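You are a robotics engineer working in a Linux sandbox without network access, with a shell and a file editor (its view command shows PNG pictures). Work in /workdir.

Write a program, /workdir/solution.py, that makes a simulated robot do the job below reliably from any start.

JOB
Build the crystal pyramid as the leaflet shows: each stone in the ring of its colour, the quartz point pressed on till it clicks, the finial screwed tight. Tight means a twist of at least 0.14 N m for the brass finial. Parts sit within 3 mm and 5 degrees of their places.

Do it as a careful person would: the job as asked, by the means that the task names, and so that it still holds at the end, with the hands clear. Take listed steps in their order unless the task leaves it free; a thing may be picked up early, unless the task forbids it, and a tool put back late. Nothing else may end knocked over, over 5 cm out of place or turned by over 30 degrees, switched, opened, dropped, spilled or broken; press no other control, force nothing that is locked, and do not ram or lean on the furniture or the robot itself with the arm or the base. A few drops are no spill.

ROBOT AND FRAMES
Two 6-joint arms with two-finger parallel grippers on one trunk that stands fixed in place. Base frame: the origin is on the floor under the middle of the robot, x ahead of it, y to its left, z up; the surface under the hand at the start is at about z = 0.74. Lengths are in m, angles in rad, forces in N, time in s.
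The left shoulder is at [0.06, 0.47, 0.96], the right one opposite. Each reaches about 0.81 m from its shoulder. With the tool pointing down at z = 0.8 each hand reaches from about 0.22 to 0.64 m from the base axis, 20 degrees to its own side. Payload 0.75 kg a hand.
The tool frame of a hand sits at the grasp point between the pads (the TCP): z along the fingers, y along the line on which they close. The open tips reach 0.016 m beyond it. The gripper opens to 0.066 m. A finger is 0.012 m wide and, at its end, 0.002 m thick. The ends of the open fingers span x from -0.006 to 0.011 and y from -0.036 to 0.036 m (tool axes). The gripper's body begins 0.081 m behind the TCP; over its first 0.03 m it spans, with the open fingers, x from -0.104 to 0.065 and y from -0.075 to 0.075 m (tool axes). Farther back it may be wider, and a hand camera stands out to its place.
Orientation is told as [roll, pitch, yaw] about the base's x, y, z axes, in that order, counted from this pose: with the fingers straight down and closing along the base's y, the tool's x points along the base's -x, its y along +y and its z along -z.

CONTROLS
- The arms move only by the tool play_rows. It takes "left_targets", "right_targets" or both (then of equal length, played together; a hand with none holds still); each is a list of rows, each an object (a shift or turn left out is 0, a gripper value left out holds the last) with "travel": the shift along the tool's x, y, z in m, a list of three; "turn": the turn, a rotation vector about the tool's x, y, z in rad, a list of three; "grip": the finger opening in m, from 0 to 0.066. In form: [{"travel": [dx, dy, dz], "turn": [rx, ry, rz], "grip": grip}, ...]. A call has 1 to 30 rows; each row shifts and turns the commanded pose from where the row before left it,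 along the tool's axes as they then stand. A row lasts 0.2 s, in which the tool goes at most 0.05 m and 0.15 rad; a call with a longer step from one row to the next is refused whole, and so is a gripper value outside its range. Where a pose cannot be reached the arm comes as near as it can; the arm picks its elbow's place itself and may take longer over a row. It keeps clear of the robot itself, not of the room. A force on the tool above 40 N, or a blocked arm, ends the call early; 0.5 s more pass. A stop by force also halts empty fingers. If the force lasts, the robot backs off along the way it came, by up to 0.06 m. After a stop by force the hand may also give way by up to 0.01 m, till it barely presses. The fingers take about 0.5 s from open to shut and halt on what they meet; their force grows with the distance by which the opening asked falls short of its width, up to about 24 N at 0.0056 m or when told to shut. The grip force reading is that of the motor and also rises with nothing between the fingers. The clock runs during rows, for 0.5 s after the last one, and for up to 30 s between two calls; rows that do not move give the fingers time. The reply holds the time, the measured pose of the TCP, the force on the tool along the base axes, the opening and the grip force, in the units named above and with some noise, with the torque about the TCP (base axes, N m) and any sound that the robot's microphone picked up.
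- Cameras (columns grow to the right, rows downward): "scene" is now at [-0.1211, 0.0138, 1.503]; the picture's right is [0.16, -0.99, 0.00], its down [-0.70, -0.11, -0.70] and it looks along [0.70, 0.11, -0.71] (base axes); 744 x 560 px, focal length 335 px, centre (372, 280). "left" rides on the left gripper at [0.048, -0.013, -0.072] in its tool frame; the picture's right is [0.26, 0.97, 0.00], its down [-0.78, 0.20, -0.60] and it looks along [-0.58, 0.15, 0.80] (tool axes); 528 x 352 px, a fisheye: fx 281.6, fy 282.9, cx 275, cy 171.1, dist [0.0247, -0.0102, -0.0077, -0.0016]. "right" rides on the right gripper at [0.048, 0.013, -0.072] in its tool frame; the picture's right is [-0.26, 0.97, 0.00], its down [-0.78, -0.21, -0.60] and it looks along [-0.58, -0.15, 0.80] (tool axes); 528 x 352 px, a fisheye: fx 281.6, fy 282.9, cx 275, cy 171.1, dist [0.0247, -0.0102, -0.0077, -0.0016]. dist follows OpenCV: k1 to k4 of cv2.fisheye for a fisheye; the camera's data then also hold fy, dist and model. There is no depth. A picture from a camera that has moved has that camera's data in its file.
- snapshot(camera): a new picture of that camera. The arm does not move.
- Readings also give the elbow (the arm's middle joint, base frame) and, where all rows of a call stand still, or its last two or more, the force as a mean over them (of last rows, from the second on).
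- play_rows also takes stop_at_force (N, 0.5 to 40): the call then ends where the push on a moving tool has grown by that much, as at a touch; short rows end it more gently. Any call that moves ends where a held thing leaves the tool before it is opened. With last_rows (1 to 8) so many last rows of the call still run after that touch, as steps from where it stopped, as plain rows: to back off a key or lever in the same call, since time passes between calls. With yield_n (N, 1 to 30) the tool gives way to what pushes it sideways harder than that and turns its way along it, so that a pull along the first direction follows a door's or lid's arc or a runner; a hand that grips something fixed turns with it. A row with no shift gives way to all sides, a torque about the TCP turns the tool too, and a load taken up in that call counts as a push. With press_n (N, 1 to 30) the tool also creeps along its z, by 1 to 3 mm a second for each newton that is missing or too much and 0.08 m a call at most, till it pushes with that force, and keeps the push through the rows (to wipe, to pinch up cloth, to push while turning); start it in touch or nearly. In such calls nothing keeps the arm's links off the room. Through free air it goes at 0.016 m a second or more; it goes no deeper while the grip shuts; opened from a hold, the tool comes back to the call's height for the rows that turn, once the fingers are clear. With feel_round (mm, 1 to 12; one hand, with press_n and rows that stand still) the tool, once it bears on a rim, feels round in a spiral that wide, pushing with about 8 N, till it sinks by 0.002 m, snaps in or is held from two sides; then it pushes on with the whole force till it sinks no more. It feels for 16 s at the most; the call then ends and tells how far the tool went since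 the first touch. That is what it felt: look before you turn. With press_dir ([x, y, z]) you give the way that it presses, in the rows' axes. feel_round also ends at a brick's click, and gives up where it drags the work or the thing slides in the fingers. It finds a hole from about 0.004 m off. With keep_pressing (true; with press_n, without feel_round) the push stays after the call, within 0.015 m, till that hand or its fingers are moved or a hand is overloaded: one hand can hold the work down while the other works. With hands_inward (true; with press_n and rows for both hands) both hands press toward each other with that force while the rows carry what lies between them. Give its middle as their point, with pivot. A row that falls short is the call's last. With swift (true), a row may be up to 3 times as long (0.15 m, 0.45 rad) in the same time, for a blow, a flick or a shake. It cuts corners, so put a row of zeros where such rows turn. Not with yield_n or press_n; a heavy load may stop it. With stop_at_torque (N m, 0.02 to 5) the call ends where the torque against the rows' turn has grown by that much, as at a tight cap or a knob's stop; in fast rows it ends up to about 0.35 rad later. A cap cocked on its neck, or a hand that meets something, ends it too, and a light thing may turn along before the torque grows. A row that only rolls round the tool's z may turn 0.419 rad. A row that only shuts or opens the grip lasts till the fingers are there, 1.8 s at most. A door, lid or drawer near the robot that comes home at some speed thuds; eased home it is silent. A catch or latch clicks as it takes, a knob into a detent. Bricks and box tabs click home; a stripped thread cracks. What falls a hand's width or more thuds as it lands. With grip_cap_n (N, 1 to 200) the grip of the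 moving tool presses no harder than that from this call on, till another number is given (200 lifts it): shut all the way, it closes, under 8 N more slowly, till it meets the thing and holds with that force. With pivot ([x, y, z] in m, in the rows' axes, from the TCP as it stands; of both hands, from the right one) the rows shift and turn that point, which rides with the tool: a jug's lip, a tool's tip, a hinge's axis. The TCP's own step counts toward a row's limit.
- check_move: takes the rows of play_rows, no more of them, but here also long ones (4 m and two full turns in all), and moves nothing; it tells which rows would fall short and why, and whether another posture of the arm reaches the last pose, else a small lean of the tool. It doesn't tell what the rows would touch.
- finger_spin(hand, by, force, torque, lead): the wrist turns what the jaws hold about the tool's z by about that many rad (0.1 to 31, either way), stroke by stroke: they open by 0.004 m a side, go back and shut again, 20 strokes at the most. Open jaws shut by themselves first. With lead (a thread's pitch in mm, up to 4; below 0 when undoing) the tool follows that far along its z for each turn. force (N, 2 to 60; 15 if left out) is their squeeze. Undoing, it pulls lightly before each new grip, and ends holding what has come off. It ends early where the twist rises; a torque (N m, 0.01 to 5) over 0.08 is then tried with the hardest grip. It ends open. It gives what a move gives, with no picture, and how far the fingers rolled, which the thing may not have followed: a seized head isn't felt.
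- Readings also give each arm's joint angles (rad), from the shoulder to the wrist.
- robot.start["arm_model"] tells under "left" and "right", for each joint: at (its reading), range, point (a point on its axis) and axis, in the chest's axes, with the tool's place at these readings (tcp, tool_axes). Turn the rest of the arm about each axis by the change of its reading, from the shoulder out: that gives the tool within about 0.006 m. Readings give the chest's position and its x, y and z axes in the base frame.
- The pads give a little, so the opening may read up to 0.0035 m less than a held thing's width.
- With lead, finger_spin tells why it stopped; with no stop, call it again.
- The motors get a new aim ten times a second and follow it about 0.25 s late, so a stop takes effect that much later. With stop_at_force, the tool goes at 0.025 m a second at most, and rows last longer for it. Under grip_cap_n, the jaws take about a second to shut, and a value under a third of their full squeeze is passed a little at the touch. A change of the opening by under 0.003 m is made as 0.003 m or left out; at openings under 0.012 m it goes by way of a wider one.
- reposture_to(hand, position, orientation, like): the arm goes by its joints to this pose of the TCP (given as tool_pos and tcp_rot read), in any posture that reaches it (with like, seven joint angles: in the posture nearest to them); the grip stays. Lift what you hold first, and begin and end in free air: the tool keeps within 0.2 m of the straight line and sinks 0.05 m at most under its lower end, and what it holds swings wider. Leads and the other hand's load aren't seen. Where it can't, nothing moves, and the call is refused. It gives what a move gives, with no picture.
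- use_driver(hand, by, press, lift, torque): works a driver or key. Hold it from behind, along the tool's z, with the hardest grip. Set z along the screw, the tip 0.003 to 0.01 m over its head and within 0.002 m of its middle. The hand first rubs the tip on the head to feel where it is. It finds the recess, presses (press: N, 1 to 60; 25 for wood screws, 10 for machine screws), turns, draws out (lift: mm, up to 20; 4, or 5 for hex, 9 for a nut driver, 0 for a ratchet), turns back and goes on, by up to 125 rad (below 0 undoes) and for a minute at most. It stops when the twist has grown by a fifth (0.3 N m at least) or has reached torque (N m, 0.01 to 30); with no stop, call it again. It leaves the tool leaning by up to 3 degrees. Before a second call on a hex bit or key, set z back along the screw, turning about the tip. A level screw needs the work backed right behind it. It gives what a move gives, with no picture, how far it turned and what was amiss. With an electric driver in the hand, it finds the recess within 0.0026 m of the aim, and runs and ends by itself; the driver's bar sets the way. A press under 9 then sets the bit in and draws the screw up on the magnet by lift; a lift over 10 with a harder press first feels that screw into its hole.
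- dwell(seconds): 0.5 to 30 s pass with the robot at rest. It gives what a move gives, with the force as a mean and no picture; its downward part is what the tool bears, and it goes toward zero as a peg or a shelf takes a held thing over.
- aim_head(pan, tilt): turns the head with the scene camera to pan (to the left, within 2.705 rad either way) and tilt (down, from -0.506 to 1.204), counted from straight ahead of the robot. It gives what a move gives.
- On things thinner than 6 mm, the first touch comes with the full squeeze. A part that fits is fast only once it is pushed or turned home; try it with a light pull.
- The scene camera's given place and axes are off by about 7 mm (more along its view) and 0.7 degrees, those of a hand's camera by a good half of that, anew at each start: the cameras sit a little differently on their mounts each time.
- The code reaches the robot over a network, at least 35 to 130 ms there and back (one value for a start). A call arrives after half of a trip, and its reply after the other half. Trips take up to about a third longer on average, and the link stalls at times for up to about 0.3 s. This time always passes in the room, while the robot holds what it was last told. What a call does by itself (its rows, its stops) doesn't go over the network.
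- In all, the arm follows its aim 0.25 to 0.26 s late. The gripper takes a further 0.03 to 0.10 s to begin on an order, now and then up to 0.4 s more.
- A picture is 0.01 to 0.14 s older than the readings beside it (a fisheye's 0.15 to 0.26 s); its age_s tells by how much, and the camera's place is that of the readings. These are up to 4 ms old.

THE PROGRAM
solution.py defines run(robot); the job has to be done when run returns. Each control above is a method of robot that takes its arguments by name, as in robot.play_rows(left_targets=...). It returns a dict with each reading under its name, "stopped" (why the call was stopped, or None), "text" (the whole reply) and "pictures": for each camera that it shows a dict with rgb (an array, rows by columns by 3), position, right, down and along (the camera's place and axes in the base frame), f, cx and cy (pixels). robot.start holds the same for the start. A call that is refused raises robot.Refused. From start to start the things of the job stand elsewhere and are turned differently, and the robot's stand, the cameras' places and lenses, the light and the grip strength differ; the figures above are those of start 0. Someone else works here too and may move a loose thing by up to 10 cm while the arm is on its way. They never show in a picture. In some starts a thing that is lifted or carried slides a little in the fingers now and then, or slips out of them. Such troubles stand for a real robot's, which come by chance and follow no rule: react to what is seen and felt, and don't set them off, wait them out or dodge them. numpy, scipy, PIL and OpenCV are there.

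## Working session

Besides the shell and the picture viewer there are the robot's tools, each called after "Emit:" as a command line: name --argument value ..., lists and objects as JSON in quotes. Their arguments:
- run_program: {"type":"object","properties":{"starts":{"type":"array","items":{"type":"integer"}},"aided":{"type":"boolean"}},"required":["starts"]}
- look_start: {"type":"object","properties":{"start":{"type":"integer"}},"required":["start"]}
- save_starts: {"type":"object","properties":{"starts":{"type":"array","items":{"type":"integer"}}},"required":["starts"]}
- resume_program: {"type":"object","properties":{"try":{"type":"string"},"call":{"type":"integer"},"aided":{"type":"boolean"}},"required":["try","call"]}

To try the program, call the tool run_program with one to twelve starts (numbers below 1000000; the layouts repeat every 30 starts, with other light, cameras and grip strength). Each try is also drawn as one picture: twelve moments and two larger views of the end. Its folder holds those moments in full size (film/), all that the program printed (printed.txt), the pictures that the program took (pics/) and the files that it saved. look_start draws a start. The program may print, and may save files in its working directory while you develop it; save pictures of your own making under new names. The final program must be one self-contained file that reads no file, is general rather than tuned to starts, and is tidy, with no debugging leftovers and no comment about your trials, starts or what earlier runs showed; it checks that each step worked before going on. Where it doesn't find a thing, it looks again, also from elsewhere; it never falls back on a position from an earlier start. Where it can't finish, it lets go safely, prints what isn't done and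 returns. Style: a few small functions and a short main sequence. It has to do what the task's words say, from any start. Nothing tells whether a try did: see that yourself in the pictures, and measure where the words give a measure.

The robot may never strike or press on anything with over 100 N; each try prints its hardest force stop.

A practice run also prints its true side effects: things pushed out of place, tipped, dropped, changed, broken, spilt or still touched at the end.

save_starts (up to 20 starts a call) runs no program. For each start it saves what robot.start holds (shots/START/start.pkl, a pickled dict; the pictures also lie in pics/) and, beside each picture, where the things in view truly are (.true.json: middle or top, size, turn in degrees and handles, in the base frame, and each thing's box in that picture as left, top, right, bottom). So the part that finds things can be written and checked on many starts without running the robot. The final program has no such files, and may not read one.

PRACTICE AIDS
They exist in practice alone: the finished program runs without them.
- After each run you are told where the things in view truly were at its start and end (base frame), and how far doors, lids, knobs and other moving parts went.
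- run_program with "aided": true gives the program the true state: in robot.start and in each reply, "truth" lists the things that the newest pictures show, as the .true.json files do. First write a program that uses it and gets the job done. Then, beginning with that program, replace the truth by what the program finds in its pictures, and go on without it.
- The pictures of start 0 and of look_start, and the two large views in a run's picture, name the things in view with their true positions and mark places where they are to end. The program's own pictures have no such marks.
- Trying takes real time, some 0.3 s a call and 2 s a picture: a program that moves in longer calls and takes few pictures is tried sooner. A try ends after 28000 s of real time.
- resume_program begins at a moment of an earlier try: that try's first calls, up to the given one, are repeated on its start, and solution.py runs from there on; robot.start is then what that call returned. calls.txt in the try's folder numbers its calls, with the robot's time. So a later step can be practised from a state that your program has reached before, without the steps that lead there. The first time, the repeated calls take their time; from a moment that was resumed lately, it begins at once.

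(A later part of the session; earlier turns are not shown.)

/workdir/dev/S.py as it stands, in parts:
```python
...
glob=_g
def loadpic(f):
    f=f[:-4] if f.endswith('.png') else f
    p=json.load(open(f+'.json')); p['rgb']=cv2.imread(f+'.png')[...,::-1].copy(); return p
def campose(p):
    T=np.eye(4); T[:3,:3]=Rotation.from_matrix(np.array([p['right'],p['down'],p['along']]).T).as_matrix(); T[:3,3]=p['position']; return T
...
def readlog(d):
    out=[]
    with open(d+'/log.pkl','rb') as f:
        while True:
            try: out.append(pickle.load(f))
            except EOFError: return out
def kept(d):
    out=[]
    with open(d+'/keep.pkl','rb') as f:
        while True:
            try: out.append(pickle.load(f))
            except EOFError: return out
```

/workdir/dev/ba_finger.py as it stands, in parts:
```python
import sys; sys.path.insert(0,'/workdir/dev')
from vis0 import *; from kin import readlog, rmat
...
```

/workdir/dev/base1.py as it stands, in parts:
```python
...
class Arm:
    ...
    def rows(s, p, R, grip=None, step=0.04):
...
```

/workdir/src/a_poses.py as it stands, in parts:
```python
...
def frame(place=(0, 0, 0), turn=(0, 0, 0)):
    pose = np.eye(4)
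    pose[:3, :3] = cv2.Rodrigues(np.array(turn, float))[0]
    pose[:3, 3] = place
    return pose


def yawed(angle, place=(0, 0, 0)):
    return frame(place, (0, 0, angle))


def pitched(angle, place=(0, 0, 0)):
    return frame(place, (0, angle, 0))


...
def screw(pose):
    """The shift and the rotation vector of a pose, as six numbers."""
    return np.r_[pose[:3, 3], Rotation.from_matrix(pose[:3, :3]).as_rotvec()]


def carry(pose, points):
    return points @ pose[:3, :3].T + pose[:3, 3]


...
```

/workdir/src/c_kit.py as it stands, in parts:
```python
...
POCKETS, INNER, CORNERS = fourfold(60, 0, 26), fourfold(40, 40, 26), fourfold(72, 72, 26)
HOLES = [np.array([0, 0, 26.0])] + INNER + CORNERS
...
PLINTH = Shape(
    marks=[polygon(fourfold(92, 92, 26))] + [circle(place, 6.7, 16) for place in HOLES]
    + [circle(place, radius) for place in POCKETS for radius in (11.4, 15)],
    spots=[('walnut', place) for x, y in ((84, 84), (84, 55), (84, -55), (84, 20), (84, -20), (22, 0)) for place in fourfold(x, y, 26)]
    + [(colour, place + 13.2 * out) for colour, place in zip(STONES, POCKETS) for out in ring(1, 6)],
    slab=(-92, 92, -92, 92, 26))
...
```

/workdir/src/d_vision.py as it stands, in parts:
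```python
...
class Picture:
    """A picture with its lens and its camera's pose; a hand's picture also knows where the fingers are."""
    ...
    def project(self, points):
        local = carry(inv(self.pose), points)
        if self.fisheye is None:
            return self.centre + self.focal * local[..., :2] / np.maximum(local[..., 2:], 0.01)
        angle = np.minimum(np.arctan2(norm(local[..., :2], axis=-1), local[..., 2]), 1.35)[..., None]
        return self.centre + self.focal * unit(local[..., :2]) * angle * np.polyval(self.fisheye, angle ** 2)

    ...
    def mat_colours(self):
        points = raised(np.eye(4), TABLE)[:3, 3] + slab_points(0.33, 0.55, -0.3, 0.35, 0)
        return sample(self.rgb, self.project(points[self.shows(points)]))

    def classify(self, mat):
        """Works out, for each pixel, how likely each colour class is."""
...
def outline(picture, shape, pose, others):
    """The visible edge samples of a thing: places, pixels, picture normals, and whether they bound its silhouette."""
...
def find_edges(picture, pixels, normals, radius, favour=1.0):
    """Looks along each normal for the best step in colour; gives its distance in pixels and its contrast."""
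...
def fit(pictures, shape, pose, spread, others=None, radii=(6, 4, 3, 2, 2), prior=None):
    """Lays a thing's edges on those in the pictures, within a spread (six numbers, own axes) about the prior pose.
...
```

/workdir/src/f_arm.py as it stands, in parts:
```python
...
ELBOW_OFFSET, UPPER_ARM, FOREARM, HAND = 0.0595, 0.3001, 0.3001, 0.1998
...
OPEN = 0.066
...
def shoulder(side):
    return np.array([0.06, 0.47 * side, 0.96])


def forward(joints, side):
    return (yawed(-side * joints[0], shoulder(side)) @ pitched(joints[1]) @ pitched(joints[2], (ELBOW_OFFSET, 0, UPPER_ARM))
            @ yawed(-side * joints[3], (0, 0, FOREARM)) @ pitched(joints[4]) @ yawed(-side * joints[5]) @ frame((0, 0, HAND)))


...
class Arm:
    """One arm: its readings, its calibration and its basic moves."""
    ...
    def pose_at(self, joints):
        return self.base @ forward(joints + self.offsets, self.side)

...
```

```bash
cd /workdir; cat > dev/ds10.py <<'EOF'
import sys; sys.path.insert(0,'/workdir/dev')
from S import *; from truth import truth
class R: pass
def load(d):
    K=kept(d); log=readlog(d); r=R(); r.start=log[0][3]; arms=[Arm(r,'left'),Arm(r,'right')]; cal=[k for k in K if k[0]=='calib'][0]
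    for a,c in zip(arms,cal[1]): a.offsets,a.base,a.mount,a.mat=c
    fs=sorted(f for f in glob.glob(d+'/pics/*.png') if '/000_' not in f); pics=[]
    hd=loadpic(fs[0]); head=Picture(hd,campose(hd)); head.classify(np.median(head.mat_colours(),0)); head.file=fs[0]
    for f,k in zip(fs[1:],[k for k in K if k[0] in('view','land')]):
        a=arms['right' in f]; j,taut=(k[3],k[4]) if k[0]=='view' else (k[2],k[3])
        p=Picture(loadpic(f),a.pose_at(j)@a.mount,a.mount,OPEN); p.joints,p.taut,p.arm,p.kind,p.file=j,taut,a,k[0],f; p.classify(a.mat); pics.append(p)
    return arms,head,pics,cal[2],cal[3]
if __name__=='__main__':
    out=[]
    for d in sorted(glob.glob('runs/010_*')):
        arms,head,pics,P,P0=load(d); Q=[]
        for p in pics:
            pose,q,I=fit([p],PLINTH,P,[.03]*3+[.1]*3,radii=(8,6,4,3,2,2)); Q.append(q)
            if q>.7: out.append((d,p.arm.side,p.kind,p.mount,p.joints,p.taut,inv(p.pose)@pose,I,P,p.arm.offsets))
        print(d,np.array(Q))
    pickle.dump(out,open('/tmp/s10.pkl','wb'))
EOF
python3 dev/ds10.py; cat > /tmp/t.py <<'EOF'
import sys; sys.path.insert(0,'/workdir/dev')
from S import *
src=open('/tmp/t_prev.py').read() if 0 else ''
def chain(q,side):
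    A=yawed(-side*q[0],shoulder(side))@pitched(q[1]); B=A@pitched(q[2],(ELBOW_OFFSET,0,UPPER_ARM)); C=B@yawed(-side*q[3],(0,0,FOREARM)); D=C@pitched(q[4]); E=D@yawed(-side*q[5])@frame((0,0,HAND))
    return A,B,C,D,E
def torque(q,side,com=(-.012,0,-.12)):
    A,B,C,D,E=chain(q,side); pts=[(carry(A,np.array([.01,0,.2])),.8),(carry(B,np.array([0,0,.16])),.75),(carry(E,np.array(com)),.85)]
    tq=lambda F,ax,k:sum(np.cross(p-F[:3,3],[0,0,-9.81*m])@F[:3,ax] for p,m in pts[k:])
    return np.array([0,tq(A,1,0),tq(B,1,1),-side*tq(C,2,2),tq(D,1,2),-side*tq(E,2,2)])
D=pickle.load(open('/tmp/s10.pkl','rb')); keys=sorted({(e[0],e[1]) for e in D}); rows=[]
for d,side,kind,m,j,taut,Z,I,P,off in D:
    W=inv(np.linalg.cholesky(inv(I)+np.diag([.0003]*3+[.001]*3)**2))
    f=lambda x:screw(inv(frame((0,0,x[9]))@forward(j+off+x[:6],side)@frame(x[10:13],x[13:16])@m@Z)@frame((x[7],x[8],0))@P@yawed(x[6]))
    e=f(np.zeros(16)); J=np.stack([(f(1e-6*v)-e)/1e-6 for v in np.eye(16)],1); rows.append((keys.index((d,side)),kind,e,J,W,taut,torque(j+off,side),j,np.sqrt(np.diag(inv(I)))))
pickle.dump(rows,open('/tmp/rows.pkl','wb')); print(np.median([r[-1] for r in rows],0)*1e3, np.std([r[6] for r in rows],0))
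def test(name,feat,per=10,psd=[.04]*6+[.05,.05,.05,.002]):
    n=len(keys)*per; A=[];b=[];U=[]
    for k,kind,e,J,W,taut,tq,j,_ in rows:
        X=np.zeros((6,n)); X[:,k*per:k*per+per]=J[:,:per]; X=np.c_[X,feat(J,taut,tq,j)]; A.append(W@X); b.append(W@e); U.append((X,e))
    A=np.concatenate(A);b=np.concatenate(b); pr=np.r_[np.tile(psd,len(keys)),[.05]*(A.shape[1]-n)]
    x=-np.linalg.solve(A.T@A+np.diag(pr**-2),A.T@b); E=np.array([X@x+e for X,e in U]); print(name,round(((A@x+b)**2).mean(),2),E.std(0)*1e3,x[n:]*1e3)
    return E
test('none',lambda J,t,q,j:np.zeros((6,0)))
test('mount per arm',lambda J,t,q,j:np.zeros((6,0)),16,[.04]*6+[.05,.05,.05,.002]+[.002]*3+[.005]*3)
test('taut',lambda J,t,q,j:J[:,:6]*t)
test('flex',lambda J,t,q,j:J[:,:6]*q)
for s in (.02,.06,.2): test('sign%g'%s,lambda J,t,q,j:J[:,:6]*np.tanh(q/s))
test('gain',lambda J,t,q,j:J[:,:6]*j)
test('mount',lambda J,t,q,j:J[:,10:])
test('all',lambda J,t,q,j:np.c_[J[:,:6]*t,J[:,3:6]*q[3:],J[:,3:6]*np.tanh(q[3:]/.04)])
EOF
python3 /tmp/t.py
```

```text
runs/010_start30 [0.96 0.98 0.98 0.95 0.98 0.97 0.97 0.93 0.97 0.94 0.97 0.96 0.97 0.98 0.96 0.96 0.96 0.96 0.95 0.95 0.92 0.93]
runs/010_start32 [0.91 0.98 0.96 0.91 0.93 0.9  0.97 0.97 0.96 0.98 0.94 0.96 0.97 0.96 0.96 0.95 0.93 0.92 0.97 0.97 0.91 0.92]
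runs/010_start35 [0.89 0.97 0.96 0.89 0.94 0.94 0.93 0.93 0.86 0.93 0.92 0.91 0.94 0.91 0.92 0.93 0.92 0.91 0.93 0.92 0.9  0.9 ]
runs/010_start36 [0.93 0.95 0.97 0.94 0.97 0.92 0.94 0.89 0.95 0.97 0.93 0.96 0.93 0.93 0.91 0.9  0.89 0.89 0.91 0.95 0.94 0.94]
runs/010_start37 [0.94 0.96 0.98 0.96 0.96 0.97 0.96 0.91 0.96 0.93 0.94 0.96 0.96 0.98 0.95 0.96 0.95 0.95 0.96 0.96 0.95 0.94]
runs/010_start39 [0.92 0.95 0.91 0.96 0.94 0.94 0.96 0.95 0.92 0.95 0.94 0.96 0.95 0.95 0.88 0.88 0.92 0.91 0.97 0.97 0.97 0.97]
runs/010_start44 [0.97 0.96 0.94 0.96 0.95 0.94 0.96 0.91 0.92 0.95 0.92 0.96 0.93 0.91 0.94 0.93 0.93 0.94 0.93 0.92 0.89 0.87]
runs/010_start51 [0.9  0.93 0.91 0.96 0.94 0.91 0.94 0.92 0.95 0.97 0.94 0.97 0.96 0.97 0.96 0.95 0.9  0.89 0.95 0.95 0.88 0.88]
runs/010_start54 [0.93 0.97 0.91 0.94 0.95 0.88 0.94 0.92 0.93 0.92 0.97 0.91 0.97 0.88 0.88 0.91 0.91 0.92 0.92 0.91 0.9  0.91]
runs/010_start59 [0.93 0.93 0.97 0.96 0.89 0.97 0.95 0.92 0.96 0.97 0.96 0.97 0.88 0.94 0.95 0.93 0.91 0.9  0.92 0.89 0.95 0.95]
[0.31 0.28 0.42 3.29 3.31 2.11] [0.   1.66 0.19 0.22 0.13 0.01]
none 2.29 [0.75 0.77 0.73 4.5  4.63 2.46] []
mount per arm 1.11 [0.57 0.55 0.62 3.23 2.92 2.07] []
taut 1.94 [0.68 0.71 0.72 4.21 4.46 2.36] [ 0.11 -0.09 -0.55 -1.24 -0.81 -0.87]
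flex 2.27 [0.74 0.76 0.73 4.52 4.67 2.44] [-0.    0.12 -1.09 -0.05 -0.68 21.22]
sign0.02 2.26 [0.75 0.76 0.72 4.47 4.57 2.46] [-0.    2.58 -1.53 -0.53 -0.35  0.74]
sign0.06 2.26 [0.75 0.76 0.72 4.47 4.59 2.46] [-0.    2.44 -1.32 -0.45 -0.51  1.67]
sign0.2 2.27 [0.75 0.76 0.72 4.49 4.62 2.46] [-0.    2.27 -1.16 -0.38 -0.71  5.19]
gain 2.23 [0.72 0.76 0.75 4.5  4.69 2.43] [ 0.06  1.72  0.37 -1.91 -1.17 -0.34]
mount 1.73 [0.65 0.67 0.7  4.13 4.26 2.36] [-0.53 -0.05 -1.91 -0.87 -2.6  -0.97]
all 1.88 [0.69 0.69 0.69 4.12 4.3  2.33] [ 0.11 -0.16 -0.64 -1.39 -0.94 -0.72 -0.93  0.33  7.13 -0.78 -0.18  0.34]
```

```bash
cd /workdir; cat > /tmp/t2.py <<'EOF'
import sys; sys.path.insert(0,'/workdir/dev')
from ds10 import *
out=[]
for d in sorted(glob.glob('runs/010_*')):
    arms,head,pics,P,P0=load(d)
    for a in arms:
        H=np.zeros((5,5)); b=np.zeros(5); rr=[]
        for p in pics:
            if p.arm is not a: continue
            pose,q,I=fit([p],PLINTH,P,[.03]*3+[.1]*3,radii=(8,6,4,3,2,2))
            pts,uv,nr,_=outline(p,PLINTH,pose,None); miss,c=find_edges(p,uv,nr,2)
            sh=np.stack([((p.project(pts+1e-6*ax)-uv)*nr).sum(1)/1e-6 for ax in pose[:3,:3].T],1); J=np.c_[sh,np.cross(carry(inv(pose),pts),sh)]
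            r=uv-p.centre; r2=(r**2).sum(1)/p.focal[0]**2; rn=(r*nr).sum(1)
            loc=carry(inv(pose),pts)*1e3; rad=np.min([norm(loc[:,:2]-h[:2],axis=1) for h in HOLES+POCKETS],0); kind=np.digitize(rad,[9,13,15.5])
            out.append((d,a.side,p.kind,J,np.c_[rn,rn*r2,nr,r[:,0]*nr[:,0]],miss,c,kind,pts,loc,nr,uv,inv(p.pose)@pose,p.joints,p.taut,a.mount,a.offsets,P))
pickle.dump(out,open('/tmp/e10.pkl','wb'))
EOF
python3 /tmp/t2.py; cat > /tmp/t3.py <<'EOF'
import sys; sys.path.insert(0,'/workdir/dev')
from S import *
D=pickle.load(open('/tmp/e10.pkl','rb'))
for k in range(4): m=np.concatenate([e[5][(e[7]==k)&(e[6]>.06)] for e in D]); print('kind',k,np.median(m).round(2),np.median(np.abs(m)).round(2))
for key in sorted({e[:2] for e in D}):
    H=np.zeros((9,9)); b=np.zeros(9)
    for e in D:
        if e[:2]!=key: continue
        J,L,m,c,kind=e[3:8]; w=(c>.06)/(1+(m/.4)**2)**2/.25**2; L=np.c_[L,np.eye(4)[kind]]
        Z=L-J@np.linalg.solve(J.T@(J*w[:,None]),J.T@(L*w[:,None])); H+=Z.T@(Z*w[:,None]); b+=Z.T@(w*m)
    i=[0,2,3,5,6,7,8]; H=H[np.ix_(i,i)]; x=np.linalg.solve(H,b[i]); print(key[0][-2:],key[1],x*[100,1,1,1,1,1,1],np.sqrt(np.diag(inv(H)))[:3]*[100,1,1])
EOF
python3 /tmp/t3.py
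```

```text
kind 0 -0.23 0.24
kind 1 -0.34 0.34
kind 2 0.42 0.46
kind 3 0.0 0.12
30 -1 [ 0.15 -1.66  0.47 -0.15 -0.18  0.23 -0.04] [0.13 1.09 0.91]
30 1 [ 0.34 -2.09  0.86 -0.12 -0.15  0.2  -0.11] [0.09 0.74 0.56]
32 -1 [-0.02 -2.23  0.36 -0.16 -0.26  0.27 -0.03] [0.15 1.34 1.21]
32 1 [-0.03 -1.24 -0.74 -0.13 -0.14  0.22 -0.04] [0.09 0.55 0.48]
35 -1 [ 0.25 -1.66  0.61 -0.19 -0.26  0.29 -0.04] [0.15 1.15 1.11]
35 1 [ 0.24 -1.83  0.06 -0.16 -0.25  0.27 -0.07] [0.11 0.93 0.61]
36 -1 [ 0.24 -2.24  0.88 -0.16 -0.26  0.28 -0.03] [0.15 1.3  1.07]
36 1 [ 0.07 -0.39  0.07 -0.19 -0.25  0.28 -0.07] [0.11 0.81 0.7 ]
37 -1 [ 0.16 -1.82  0.93 -0.15 -0.19  0.22 -0.06] [0.14 1.   0.9 ]
37 1 [ 0.1  -0.25  0.76 -0.14 -0.17  0.24 -0.08] [0.1  0.7  0.58]
39 -1 [ 0.17 -0.27  0.68 -0.15 -0.21  0.21 -0.06] [0.13 1.25 0.98]
39 1 [ 0.23 -2.03 -0.3  -0.16 -0.18  0.25 -0.06] [0.13 0.81 0.66]
44 -1 [-0.17 -1.5  -1.17 -0.15 -0.2   0.22  0.  ] [0.14 1.57 1.13]
44 1 [ 0.17  0.07  1.14 -0.17 -0.23  0.31 -0.05] [0.12 0.75 0.63]
51 -1 [ 0.08 -1.39 -1.09 -0.18 -0.22  0.27 -0.02] [0.16 1.48 1.05]
51 1 [ 0.5  -1.16  1.83 -0.14 -0.19  0.24 -0.07] [0.11 0.77 0.63]
54 -1 [ 0.1  -1.65  0.92 -0.14 -0.22  0.26 -0.02] [0.15 1.53 1.16]
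54 1 [ 0.39 -1.61  1.96 -0.17 -0.24  0.25 -0.09] [0.11 0.87 0.64]
59 -1 [ 0.04 -2.24 -0.94 -0.15 -0.25  0.24 -0.01] [0.16 1.57 1.15]
59 1 [-0.08 -0.53 -0.95 -0.16 -0.23  0.24 -0.01] [0.13 1.06 0.85]
```

```bash
cd /workdir && wc -l src/* dev/*.py && cat src/a_poses.py src/b_shapes.py src/c_kit.py
```

```text
   69 src/a_poses.py
  141 src/b_shapes.py
   39 src/c_kit.py
  140 src/d_vision.py
   67 src/e_survey.py
  135 src/f_arm.py
   68 src/g_calib.py
   33 dev/S.py
   73 dev/ba_finger.py
   76 dev/ba_plinth.py
   29 dev/base0.py
   62 dev/base1.py
    5 dev/build.py
   21 dev/ds10.py
   43 dev/exp2.py
   44 dev/exp3.py
   10 dev/kin.py
   17 dev/logwrap.py
   16 dev/mont.py
   19 dev/plot.py
   16 dev/top.py
    7 dev/truth.py
   31 dev/vis0.py
 1161 total
"""Builds the crystal pyramid.

Lengths are in metres unless a table says millimetres; poses are 4x4 matrices in the base frame.
"""
import copy
import itertools

import cv2
import numpy as np
from numpy.linalg import inv, norm
from scipy.optimize import least_squares
from scipy.spatial.transform import Rotation

TABLE = 0.74
MM = 0.001
QUARTERS = np.arange(4) * np.pi / 2


class Trouble(Exception):
    """A step did not work."""


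# ---------------------------------------------------------------------------------------------- poses

def frame(place=(0, 0, 0), turn=(0, 0, 0)):
    pose = np.eye(4)
    pose[:3, :3] = cv2.Rodrigues(np.array(turn, float))[0]
    pose[:3, 3] = place
    return pose


def yawed(angle, place=(0, 0, 0)):
    return frame(place, (0, 0, angle))


def pitched(angle, place=(0, 0, 0)):
    return frame(place, (0, angle, 0))


def raised(pose, height):
    return frame((0, 0, height)) @ pose


def screw(pose):
    """The shift and the rotation vector of a pose, as six numbers."""
    return np.r_[pose[:3, 3], Rotation.from_matrix(pose[:3, :3]).as_rotvec()]


def carry(pose, points):
    return points @ pose[:3, :3].T + pose[:3, 3]


def unit(vectors):
    return vectors / np.maximum(norm(vectors, axis=-1, keepdims=True), 1e-12)


def heading(vector):
    return np.arctan2(vector[1], vector[0])


def ring(radius, count):
    angles = (np.arange(count) + 0.5) * 2 * np.pi / count
    return radius * np.c_[np.cos(angles), np.sin(angles), np.zeros(count)]


def fourfold(x, y, z=0.0):
    return [carry(yawed(angle), np.array([x, y, z])) for angle in QUARTERS]


# ---------------------------------------------------------------------------------------------- shapes

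class Shape:
    """A rigid thing, given in millimetres: cone frusta, and edges and colours on its flat faces."""

    def __init__(self, solids=(), marks=(), spots=(), slab=None):
        self.colours = [solid[0] for solid in solids]
        self.solids = np.array([np.r_[a, b, ra, rb] for _, a, b, ra, rb in solids]).reshape(-1, 8) * MM
        self.marks = np.concatenate([np.zeros((0, 6)), *marks]) * MM
        self.rims = np.concatenate([np.zeros((0, 6)), *map(rim_edges, self.solids)])
        self.skin = np.concatenate([np.zeros((0, 3)), *map(skin_points, self.solids)])
        self.spots = [(colour, np.array(place) * MM) for colour, place in spots]
        if slab is not None:
            self.skin = np.r_[self.skin, slab_points(*np.array(slab) * MM)]
        if not spots:
            self.spots = [(colour, place) for colour, solid in zip(self.colours, self.solids) for place in core_points(solid)]


def lathe(colour, profile, at=(0, 0)):
    """Frusta through a list of (height, radius)."""
    return [(colour, (*at[:2], z0), (*at[:2], z1), r0, r1) for (z0, r0), (z1, r1) in zip(profile, profile[1:]) if z1 > z0]


def dome(height, radius, start=0.0):
    return [(height + radius * np.sin(a), radius * np.cos(a)) for a in np.arange(start, np.pi / 2 + 0.01, np.pi / 12)]


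def circle(centre, radius, count=20):
    """Edge samples: rows of place and direction."""
    around = ring(1.0, count)
    return np.c_[centre + radius * around, np.cross((0, 0, 1), around)]


def polygon(corners, count=24):
    steps = np.linspace(0.04, 0.96, count)[:, None]
    return np.concatenate([np.c_[a + steps * (b - a), np.tile(unit(b - a), (count, 1))]
                           for a, b in zip(np.array(corners, float), np.roll(corners, -1, 0))])


def axes_of(solid):
    axis = unit(solid[3:6] - solid[:3])
    across = unit(np.cross(axis, (0, 1, 0) if abs(axis[2]) > 0.9 else (0, 0, 1)))
    return np.array([across, np.cross(axis, across), axis])


def rim_edges(solid):
    axes = axes_of(solid)
    rims = [(end, circle(0, radius, int(radius / 0.0003) + 1)) for end, radius in ((solid[:3], solid[6]), (solid[3:6], solid[7]))]
    return np.concatenate([np.c_[end + rim[:, :3] @ axes, rim[:, 3:] @ axes] for end, rim in rims])


def sections(solid, spacing):
    count = int(norm(solid[3:6] - solid[:3]) / spacing) + 1
    for share in (np.arange(count) + 0.5) / count:
        yield solid[:3] + share * (solid[3:6] - solid[:3]), solid[6] + share * (solid[7] - solid[6])


def skin_points(solid):
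    return np.concatenate([middle + ring(radius, 5 + int(radius / 0.0015)) @ axes_of(solid) for middle, radius in sections(solid, 0.005)])


def core_points(solid):
    return np.concatenate([middle + ring(radius / 2, 1 if radius < 0.007 else 4) * (radius >= 0.007) @ axes_of(solid)
                           for middle, radius in sections(solid, 0.012)])


def slab_points(x0, x1, y0, y1, top):
    xs, ys = np.meshgrid(*[np.linspace(a, b, int((b - a) / 0.007) + 2) for a, b in ((x0, x1), (y0, y1))])
    return np.c_[xs.ravel(), ys.ravel(), np.full(xs.size, top)]


def moved(pose, solids):
    return np.c_[carry(pose, solids[:, :3]), carry(pose, solids[:, 3:6]), solids[:, 6:]]


def meets_solids(solids, eye, rays, margin=0.0):
    """Tells which of the stretches from eye to eye + ray pass through a frustum."""
    span = solids[:, 3:6] - solids[:, :3]
    length, axis, start = norm(span, axis=1), unit(span), eye - solids[:, :3]
    slope = (solids[:, 7] - solids[:, 6]) / length
    height, rise = (start * axis).sum(1), rays @ axis.T + 1e-12
    radius = solids[:, 6] + slope * height + margin
    a = (rays * rays).sum(1)[:, None] - rise ** 2 * (1 + slope ** 2)
    b = rays @ start.T - rise * (height + slope * radius)
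    c = (start * start).sum(1) - height ** 2 - radius ** 2
    ends = (-margin - height) / rise, (length + margin - height) / rise
    first, last = np.maximum(np.minimum(*ends), 0), np.minimum(np.maximum(*ends), 1)
    nearest = np.clip(-b / (a + 1e-15), first, last)
    inside = np.min([(a * t + 2 * b) * t + c for t in (first, last, nearest)], 0) < 0
    return (inside & (first < last)).any(1)


def side_edges(solid, eye):
    """The two lines along which a frustum's outline runs, seen from the eye."""
    axes, span = axes_of(solid), solid[3:6] - solid[:3]
    x, y, z = axes @ (eye - solid[:3])
    touch = (solid[6] + (solid[7] - solid[6]) / norm(span) * z) / max(np.hypot(x, y), 1e-9)
    if abs(touch) >= 1:
        return np.zeros((0, 6))
    angles = np.arctan2(y, x) + np.array([1, -1]) * np.arccos(touch)
    out = np.c_[np.cos(angles), np.sin(angles)] @ axes[:2]
    return np.concatenate([np.c_[middle + radius * out, unit(span + (solid[7] - solid[6]) * out)]
                           for middle, radius in sections(solid, 0.002)])


def box_planes(x0, x1, y0, y1, z0, z1):
    """A box as rows of outward normal and offset, in millimetres."""
    return np.c_[np.r_[-np.eye(3), np.eye(3)], [-x0, -y0, -z0, x1, y1, z1]]


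def hand_blocks(opening):
    """The hand as convex blocks in the tool frame; the first four are the fingers."""
    blocks = []
    for side in (1, -1):
        inner = (0, -1, -0.1, -1.3)
        wedge = [inner, (-1, 0, 0.365, 7.4), (1, 0, 0.39, 11.6), (0, 1, 0.47, 10.4), *box_planes(-25, 30, -1, 26, -81, 17)]
        knuckle = [inner, (1, 0, 0.9, 0), *box_planes(-20, 30.5, 0, 26, -81, -24)]
        for planes in (np.array(wedge, float), np.array(knuckle, float)):
            planes[:, 3] += planes[:, 1] * opening / 2 / MM
            blocks.append(planes * (1, side, 1, 1))
    blocks += [box_planes(-21, 21, -76, 76, -112, -81), box_planes(-32, 32, -40, 40, -260, -81),
               box_planes(20, 66, -30, 30, -102, -69), box_planes(-106, -20, -35, 35, -150, -100)]
    return [planes * (1, 1, 1, MM) / norm(planes[:, :3], axis=1, keepdims=True) for planes in blocks]


def meets_blocks(blocks, eye, rays, margin=0.0):
    """Tells which of the stretches from eye to eye + ray pass through a convex block."""
    met = np.zeros(len(rays), bool)
    for planes in blocks:
        rate = rays @ planes[:, :3].T + 1e-12
        crossing = (planes[:, 3] + margin - planes[:, :3] @ eye) / rate
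        met |= np.where(rate < 0, crossing, 0).max(1).clip(0) < np.where(rate > 0, crossing, 1).min(1).clip(None, 1)
    return met


def gap_to_blocks(blocks, points):
    if not len(points):
        return np.inf
    return min((points @ planes[:, :3].T - planes[:, 3]).max(1).min() for planes in blocks)


# ---------------------------------------------------------------------------------------------- the kit

STONES = ('blue', 'pink', 'purple', 'green')
PLINTH_TOP = 0.026
POCKETS, INNER, CORNERS = fourfold(60, 0, 26), fourfold(40, 40, 26), fourfold(72, 72, 26)
HOLES = [np.array([0, 0, 26.0])] + INNER + CORNERS


def eyes(places):
    return [solid for place in places for solid in lathe('copper', [(0, 8), (12, 8)], place)]


def bars(places, height):
    ends = [np.array([x, y, height]) for x, y, _ in places]
    return [('copper', a + 7 * unit(b - a), b - 7 * unit(b - a), 3, 3) for a, b in zip(ends, np.roll(ends, 1, 0))]


def post(length):
    return Shape(lathe('copper', [(0, 6), (length, 6), (length, 3), (length + 9, 3), (length + 13, 0.8)]))


PLINTH = Shape(
    marks=[polygon(fourfold(92, 92, 26))] + [circle(place, 6.7, 16) for place in HOLES]
    + [circle(place, radius) for place in POCKETS for radius in (11.4, 15)],
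    spots=[('walnut', place) for x, y in ((84, 84), (84, 55), (84, -55), (84, 20), (84, -20), (22, 0)) for place in fourfold(x, y, 26)]
    + [(colour, place + 13.2 * out) for colour, place in zip(STONES, POCKETS) for out in ring(1, 6)],
    slab=(-92, 92, -92, 92, 26))
SPINDLE = Shape(lathe('brass', [(0, 6), (20, 6), (20, 5), (60, 5), (61, 4)]))
DISC = Shape(lathe('black', [(0, 24.5), (10, 24.5)]))
COIL = Shape(lathe('copper', [(0, 9.5), (24, 9.5)]))
QUARTZ = Shape(lathe('brass', [(0, 9.5), (12, 9.5)]) + lathe('white', [(12, 10), (34, 10), (46, 0.5)]))
TALL_POST, SHORT_POST = post(100), post(50)
STONE = {colour: Shape(lathe(colour, [(0, 10)] + dome(21, 10))) for colour in STONES}
TIE = Shape(eyes(CORNERS) + bars(CORNERS, 6))
PYRAMID = Shape(eyes(INNER) + bars(INNER, 6) + [('copper', a, b, 3.5, 3.5) for a, b in zip(fourfold(34, 34, 8), fourfold(5, 5, 52))]
                + lathe('copper', [(50, 10), (60, 10)]) + lathe('brass', [(60, 3), (72, 3)]))
FINIAL = Shape(lathe('brass', dome(11.3, 13, -np.pi / 3)))
```

```bash
cd /workdir && cat src/d_vision.py src/e_survey.py
```

```text
# ---------------------------------------------------------------------------------------------- pictures

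# Colour classes against the mat: mean and spread of log(red / green), log(blue / green) and log(brightness).
PALETTE = [
    ('mat', 0.00, 0.00, -0.05, 0.04, 0.05, 0.20),
    ('wood', 0.22, -0.22, 0.15, 0.06, 0.08, 0.20),
    ('walnut', 0.31, -0.15, -0.50, 0.07, 0.08, 0.20),
    ('black', 0.05, 0.05, -1.40, 0.12, 0.15, 0.50),
    ('white', 0.06, 0.10, 0.30, 0.05, 0.06, 0.15),
    ('copper', 0.55, -0.35, -0.15, 0.15, 0.15, 0.35),
    ('brass', 0.28, -0.90, -0.25, 0.10, 0.30, 0.30),
    ('blue', -0.40, 0.80, -0.60, 0.20, 0.25, 0.30),
    ('pink', 0.52, 0.25, 0.00, 0.14, 0.10, 0.30),
    ('purple', 0.40, 0.75, -0.60, 0.20, 0.25, 0.30),
    ('green', -0.65, -0.25, -0.50, 0.25, 0.15, 0.30),
]
CLASSES = list(dict.fromkeys(row[0] for row in PALETTE))


def sample(image, pixels):
    flat = pixels.reshape(-1, 2).astype('f4')
    padded = np.resize(flat, (len(flat) // 512 + 1, 512, 2))
    values = cv2.remap(image, padded, None, cv2.INTER_LINEAR, borderMode=cv2.BORDER_REPLICATE)
    return values.reshape(-1, *image.shape[2:])[:len(flat)].reshape(*pixels.shape[:-1], *image.shape[2:])


class Picture:
    """A picture with its lens and its camera's pose; a hand's picture also knows where the fingers are."""

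    def __init__(self, data, pose, mount=None, opening=0.0):
        self.rgb, self.pose, self.mount = data['rgb'], pose, mount
        self.focal = np.array([data['f'], data.get('fy', data['f'])])
        self.centre = np.array([data['cx'], data['cy']])
        self.fisheye = np.r_[np.array(data['dist'])[::-1], 1] if mount is not None else None
        self.fingers = hand_blocks(opening)[:4] if mount is not None else []
        self.light = cv2.GaussianBlur((self.rgb.astype('f4') / 128) ** 2.2, (0, 0), 0.7)
        self.likeness = None

    def project(self, points):
        local = carry(inv(self.pose), points)
        if self.fisheye is None:
            return self.centre + self.focal * local[..., :2] / np.maximum(local[..., 2:], 0.01)
        angle = np.minimum(np.arctan2(norm(local[..., :2], axis=-1), local[..., 2]), 1.35)[..., None]
        return self.centre + self.focal * unit(local[..., :2]) * angle * np.polyval(self.fisheye, angle ** 2)

    def shows(self, points, solids=None, margin=0.001):
        """Tells which points lie in the picture, clear of the fingers and of the given solids."""
        pixels, eye = self.project(points), self.pose[:3, 3]
        seen = (pixels > 4).all(1) & (pixels < np.array(self.rgb.shape[1::-1]) - 5).all(1) & (norm(pixels - self.centre, axis=1) < self.limit())
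        if self.fingers:
            to_tool = self.mount @ inv(self.pose)
            seen[seen] = ~meets_blocks(self.fingers, self.mount[:3, 3], (points[seen] - eye) @ to_tool[:3, :3].T, margin)
        if solids is not None and len(solids):
            seen[seen] = ~meets_solids(solids, eye, (points[seen] - eye) * 0.97, margin)
        return seen

    def limit(self):
        return np.inf if self.fisheye is None else 1.02 * self.focal[0]

    def mat_colours(self):
        points = raised(np.eye(4), TABLE)[:3, 3] + slab_points(0.33, 0.55, -0.3, 0.35, 0)
        return sample(self.rgb, self.project(points[self.shows(points)]))

    def classify(self, mat):
        """Works out, for each pixel, how likely each colour class is."""
        logs = np.log((cv2.GaussianBlur(self.rgb.astype('f4'), (0, 0), 0.6) + 6) / (mat + 6)).astype('f4')
        traits = np.dstack([logs[..., 0] - logs[..., 1], logs[..., 2] - logs[..., 1], logs[..., :2].mean(2)])
        odds = np.zeros((*logs.shape[:2], len(CLASSES)), 'f4')
        for name, *numbers in PALETTE:
            mean, spread = np.array(numbers, 'f4').reshape(2, 3)
            odds[..., CLASSES.index(name)] += (1 + (((traits - mean) / spread) ** 2).sum(2) / 8) ** -5.5 / spread.prod() ** 0.5
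        self.likeness = (255 * odds / (odds.sum(2, keepdims=True) + 1e-3)).astype('u1')


def outline(picture, shape, pose, others):
    """The visible edge samples of a thing: places, pixels, picture normals, and whether they bound its silhouette."""
    eye = carry(inv(pose), picture.pose[:3, 3])
    edges = np.concatenate([shape.rims, *(side_edges(solid, eye) for solid in shape.solids)])
    step = unit(np.cross(edges[:, :3] - eye, edges[:, 3:]))
    hit = [meets_solids(shape.solids, eye, 3 * (edges[:, :3] + sign * 1e-4 * step - eye)) for sign in (1, -1)]
    edges[hit[0], 3:] *= -1
    marks = shape.marks[~meets_solids(shape.solids, eye, 0.99 * (shape.marks[:, :3] - eye))]
    edges = np.r_[edges[hit[0] != hit[1]], marks]
    bounds = np.arange(len(edges)) < len(edges) - len(marks)
    points = carry(pose, edges[:, :3])
    seen = picture.shows(points, others)
    points, pixels = points[seen], picture.project(points[seen])
    along = unit(picture.project(points + 1e-4 * unit(edges[seen, 3:]) @ pose[:3, :3].T) - pixels)
    return points, pixels, np.c_[-along[:, 1], along[:, 0]], bounds[seen]


def find_edges(picture, pixels, normals, radius, favour=1.0):
    """Looks along each normal for the best step in colour; gives its distance in pixels and its contrast."""
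    steps = np.arange(-radius - 1, radius + 1.01, 0.5)
    line = sample(picture.light, pixels[:, None] + normals[:, None] * steps[:, None])
    slope = norm(line[:, 2:] - line[:, :-2], axis=2)
    contrast = slope / (norm(line[:, 1:-1], axis=2) + 0.15)
    steps, rows = steps[1:-1], np.arange(len(pixels))
    peak = np.pad((slope[:, 1:-1] >= slope[:, 2:]) & (slope[:, 1:-1] >= slope[:, :-2]), ((0, 0), (1, 1)))
    merit = peak * np.minimum(contrast, 0.3) * favour * np.exp(-0.5 * (steps / radius) ** 2)
    best = merit.argmax(1).clip(1, len(steps) - 2)
    a, b, c = (slope[rows, best + k] for k in (-1, 0, 1))
    return steps[best] + 0.25 * (a - c) / np.minimum(a - 2 * b + c, -1e-9), (peak * contrast)[rows, best]


def colour_steps(picture, shape, pixels, normals, bounds, radius):
    """Along each normal, how much each place looks like the step from the thing's colours to others."""
    own = picture.likeness[..., [CLASSES.index(colour) for colour in set(shape.colours)]].sum(2, dtype='f4') / 255
    steps = np.arange(-radius - 2.5, radius + 2.51, 0.5)
    line = sample(own, pixels[:, None] + normals[:, None] * steps[:, None])
    return np.where(bounds[:, None], 0.2 + line[:, :-8] * (1 - line[:, 8:]), 1)


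def fit(pictures, shape, pose, spread, others=None, radii=(6, 4, 3, 2, 2), prior=None):
    """Lays a thing's edges on those in the pictures, within a spread (six numbers, own axes) about the prior pose.

    Gives the pose, the share of its edges that were found, and the information matrix of the pictures.
    """
    prior, stiffness = pose if prior is None else prior, np.diag(np.array(spread, float) ** -2)
    for radius in radii:
        slopes, misses, contrasts = [], [], []
        for picture in pictures:
            points, pixels, normals, bounds = outline(picture, shape, pose, others)
            favour = colour_steps(picture, shape, pixels, normals, bounds, radius) if shape.colours else 1.0
            miss, contrast = find_edges(picture, pixels, normals, radius, favour)
            shift = np.stack([((picture.project(points + 1e-6 * axis) - pixels) * normals).sum(1) / 1e-6 for axis in pose[:3, :3].T], 1)
            slopes.append(np.c_[shift, np.cross(carry(inv(pose), points), shift)])
            misses.append(miss)
            contrasts.append(contrast)
        slopes, misses, clear = np.concatenate(slopes), np.concatenate(misses), np.concatenate(contrasts) > 0.06
        change, noise = np.zeros(6), 0.25 * radius
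        for scale in (4, 2, 1, 1, 1):
            weights = clear / (1 + ((misses - slopes @ change) / (scale * noise)) ** 2) ** 2 / (2 * noise) ** 2
            information = slopes.T @ (slopes * weights[:, None])
            change = np.linalg.solve(information + stiffness, slopes.T @ (weights * misses) - stiffness @ screw(inv(prior) @ pose))
        pose = pose @ frame(change[:3], change[3:])
    found = clear & (np.abs(misses - slopes @ change) < 0.9)
    return pose, found.sum() / (len(found) + 8), information


class Survey:
    """The colours that several pictures show over a patch of the table, layer by layer."""
    CELL = 0.002

    def __init__(self, pictures, low, high, known=()):
        self.pictures, self.layers = pictures, {}
        self.grid = np.stack(np.meshgrid(*map(np.arange, low, high, (self.CELL,) * 2), indexing='ij'), -1)
        self.covers = [self.cover(picture, known) for picture in pictures]

    @staticmethod
    def cover(picture, known):
        """The pixels of a picture that no known thing hides."""
        free = np.ones(picture.rgb.shape[:2], 'u1')
        if len(known):
            sizes = 0.005 * picture.focal[0] / norm(known - picture.pose[:3, 3], axis=1)
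            for (u, v), size in zip(picture.project(known).round().astype(int).tolist(), np.ceil(sizes).astype(int).tolist()):
                cv2.circle(free, (u, v), size, 0, -1)
        return free

    def layer(self, level):
        """The mean likeness of each class at one height; the last plane tells where anything was seen."""
        if level not in self.layers:
            points = np.dstack([self.grid, np.full(self.grid.shape[:2], TABLE + 0.005 * level)]).reshape(-1, 3)
            total = np.zeros((len(points), len(CLASSES) + 1), 'f4')
            for picture, free in zip(self.pictures, self.covers):
                seen = np.flatnonzero(picture.shows(points, margin=0.002))
                u, v = picture.project(points[seen]).round().astype(int).T
                weight = free[v, u] / norm(points[seen] - picture.pose[:3, 3], axis=1)
                total[seen] += np.c_[picture.likeness[v, u] / 255, np.ones(len(seen))] * weight[:, None]
            self.layers[level] = (total / (total[:, -1:] + 1e-3)).T.reshape(-1, *self.grid.shape[:2])
        return self.layers[level]

    def gather(self, probes):
        """For each cell, the mean likeness at probes (classes, place) set about it, and the share of them seen."""
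        sums = np.zeros((2, *self.grid.shape[:2]), 'f4')
        for names, place in probes:
            layer = self.layer(round(place[2] / 0.005))
            shifts = [round(x / self.CELL) for x in place[:2]]
            target = [slice(max(-k, 0), max(n - max(k, 0), 0)) for k, n in zip(shifts, sums.shape[1:])]
            source = [slice(max(k, 0), max(n + min(k, 0), 0)) for k, n in zip(shifts, sums.shape[1:])]
            for name in names:
                sums[(0, *target)] += layer[(CLASSES.index(name), *source)]
            sums[(1, *target)] += layer[(-1, *source)]
        return sums[0] / (sums[1] + 0.1 * len(probes)), sums[1] / len(probes)

    def search(self, shape, stances):
        """Where a thing is most likely to be, resting in one of the stances; gives the score and the pose."""
        best = (-1.0, None)
        for stance in stances:
            own, _ = self.gather([((colour,), carry(stance, place)) for colour, place in shape.spots])
            around, _ = self.gather([(('mat', 'wood'), place) for place in halo(carry(stance, shape.skin))])
            score = cv2.GaussianBlur(own * (0.2 + around), (0, 0), 1)
            cell = np.unravel_index(score.argmax(), score.shape)
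            if score[cell] > best[0]:
                best = (score[cell], frame((*self.grid[cell], TABLE)) @ stance)
        return best


def halo(points):
    """Places on the table just outside the convex footprint of some points."""
    corners = cv2.convexHull(points[:, :2].astype('f4'))[:, 0].astype(float)
    middle, directions = corners.mean(0), ring(1, 16)[:, :2]
    sides = unit(np.roll(corners, -1, 0) - corners) @ np.array([[0, -1], [1, 0]])
    reach = (((corners - middle) * sides).sum(1) + 0.008) / np.maximum(directions @ sides.T, 1e-6)
    return np.c_[middle + directions * reach.min(1)[:, None], np.zeros(16)]
```

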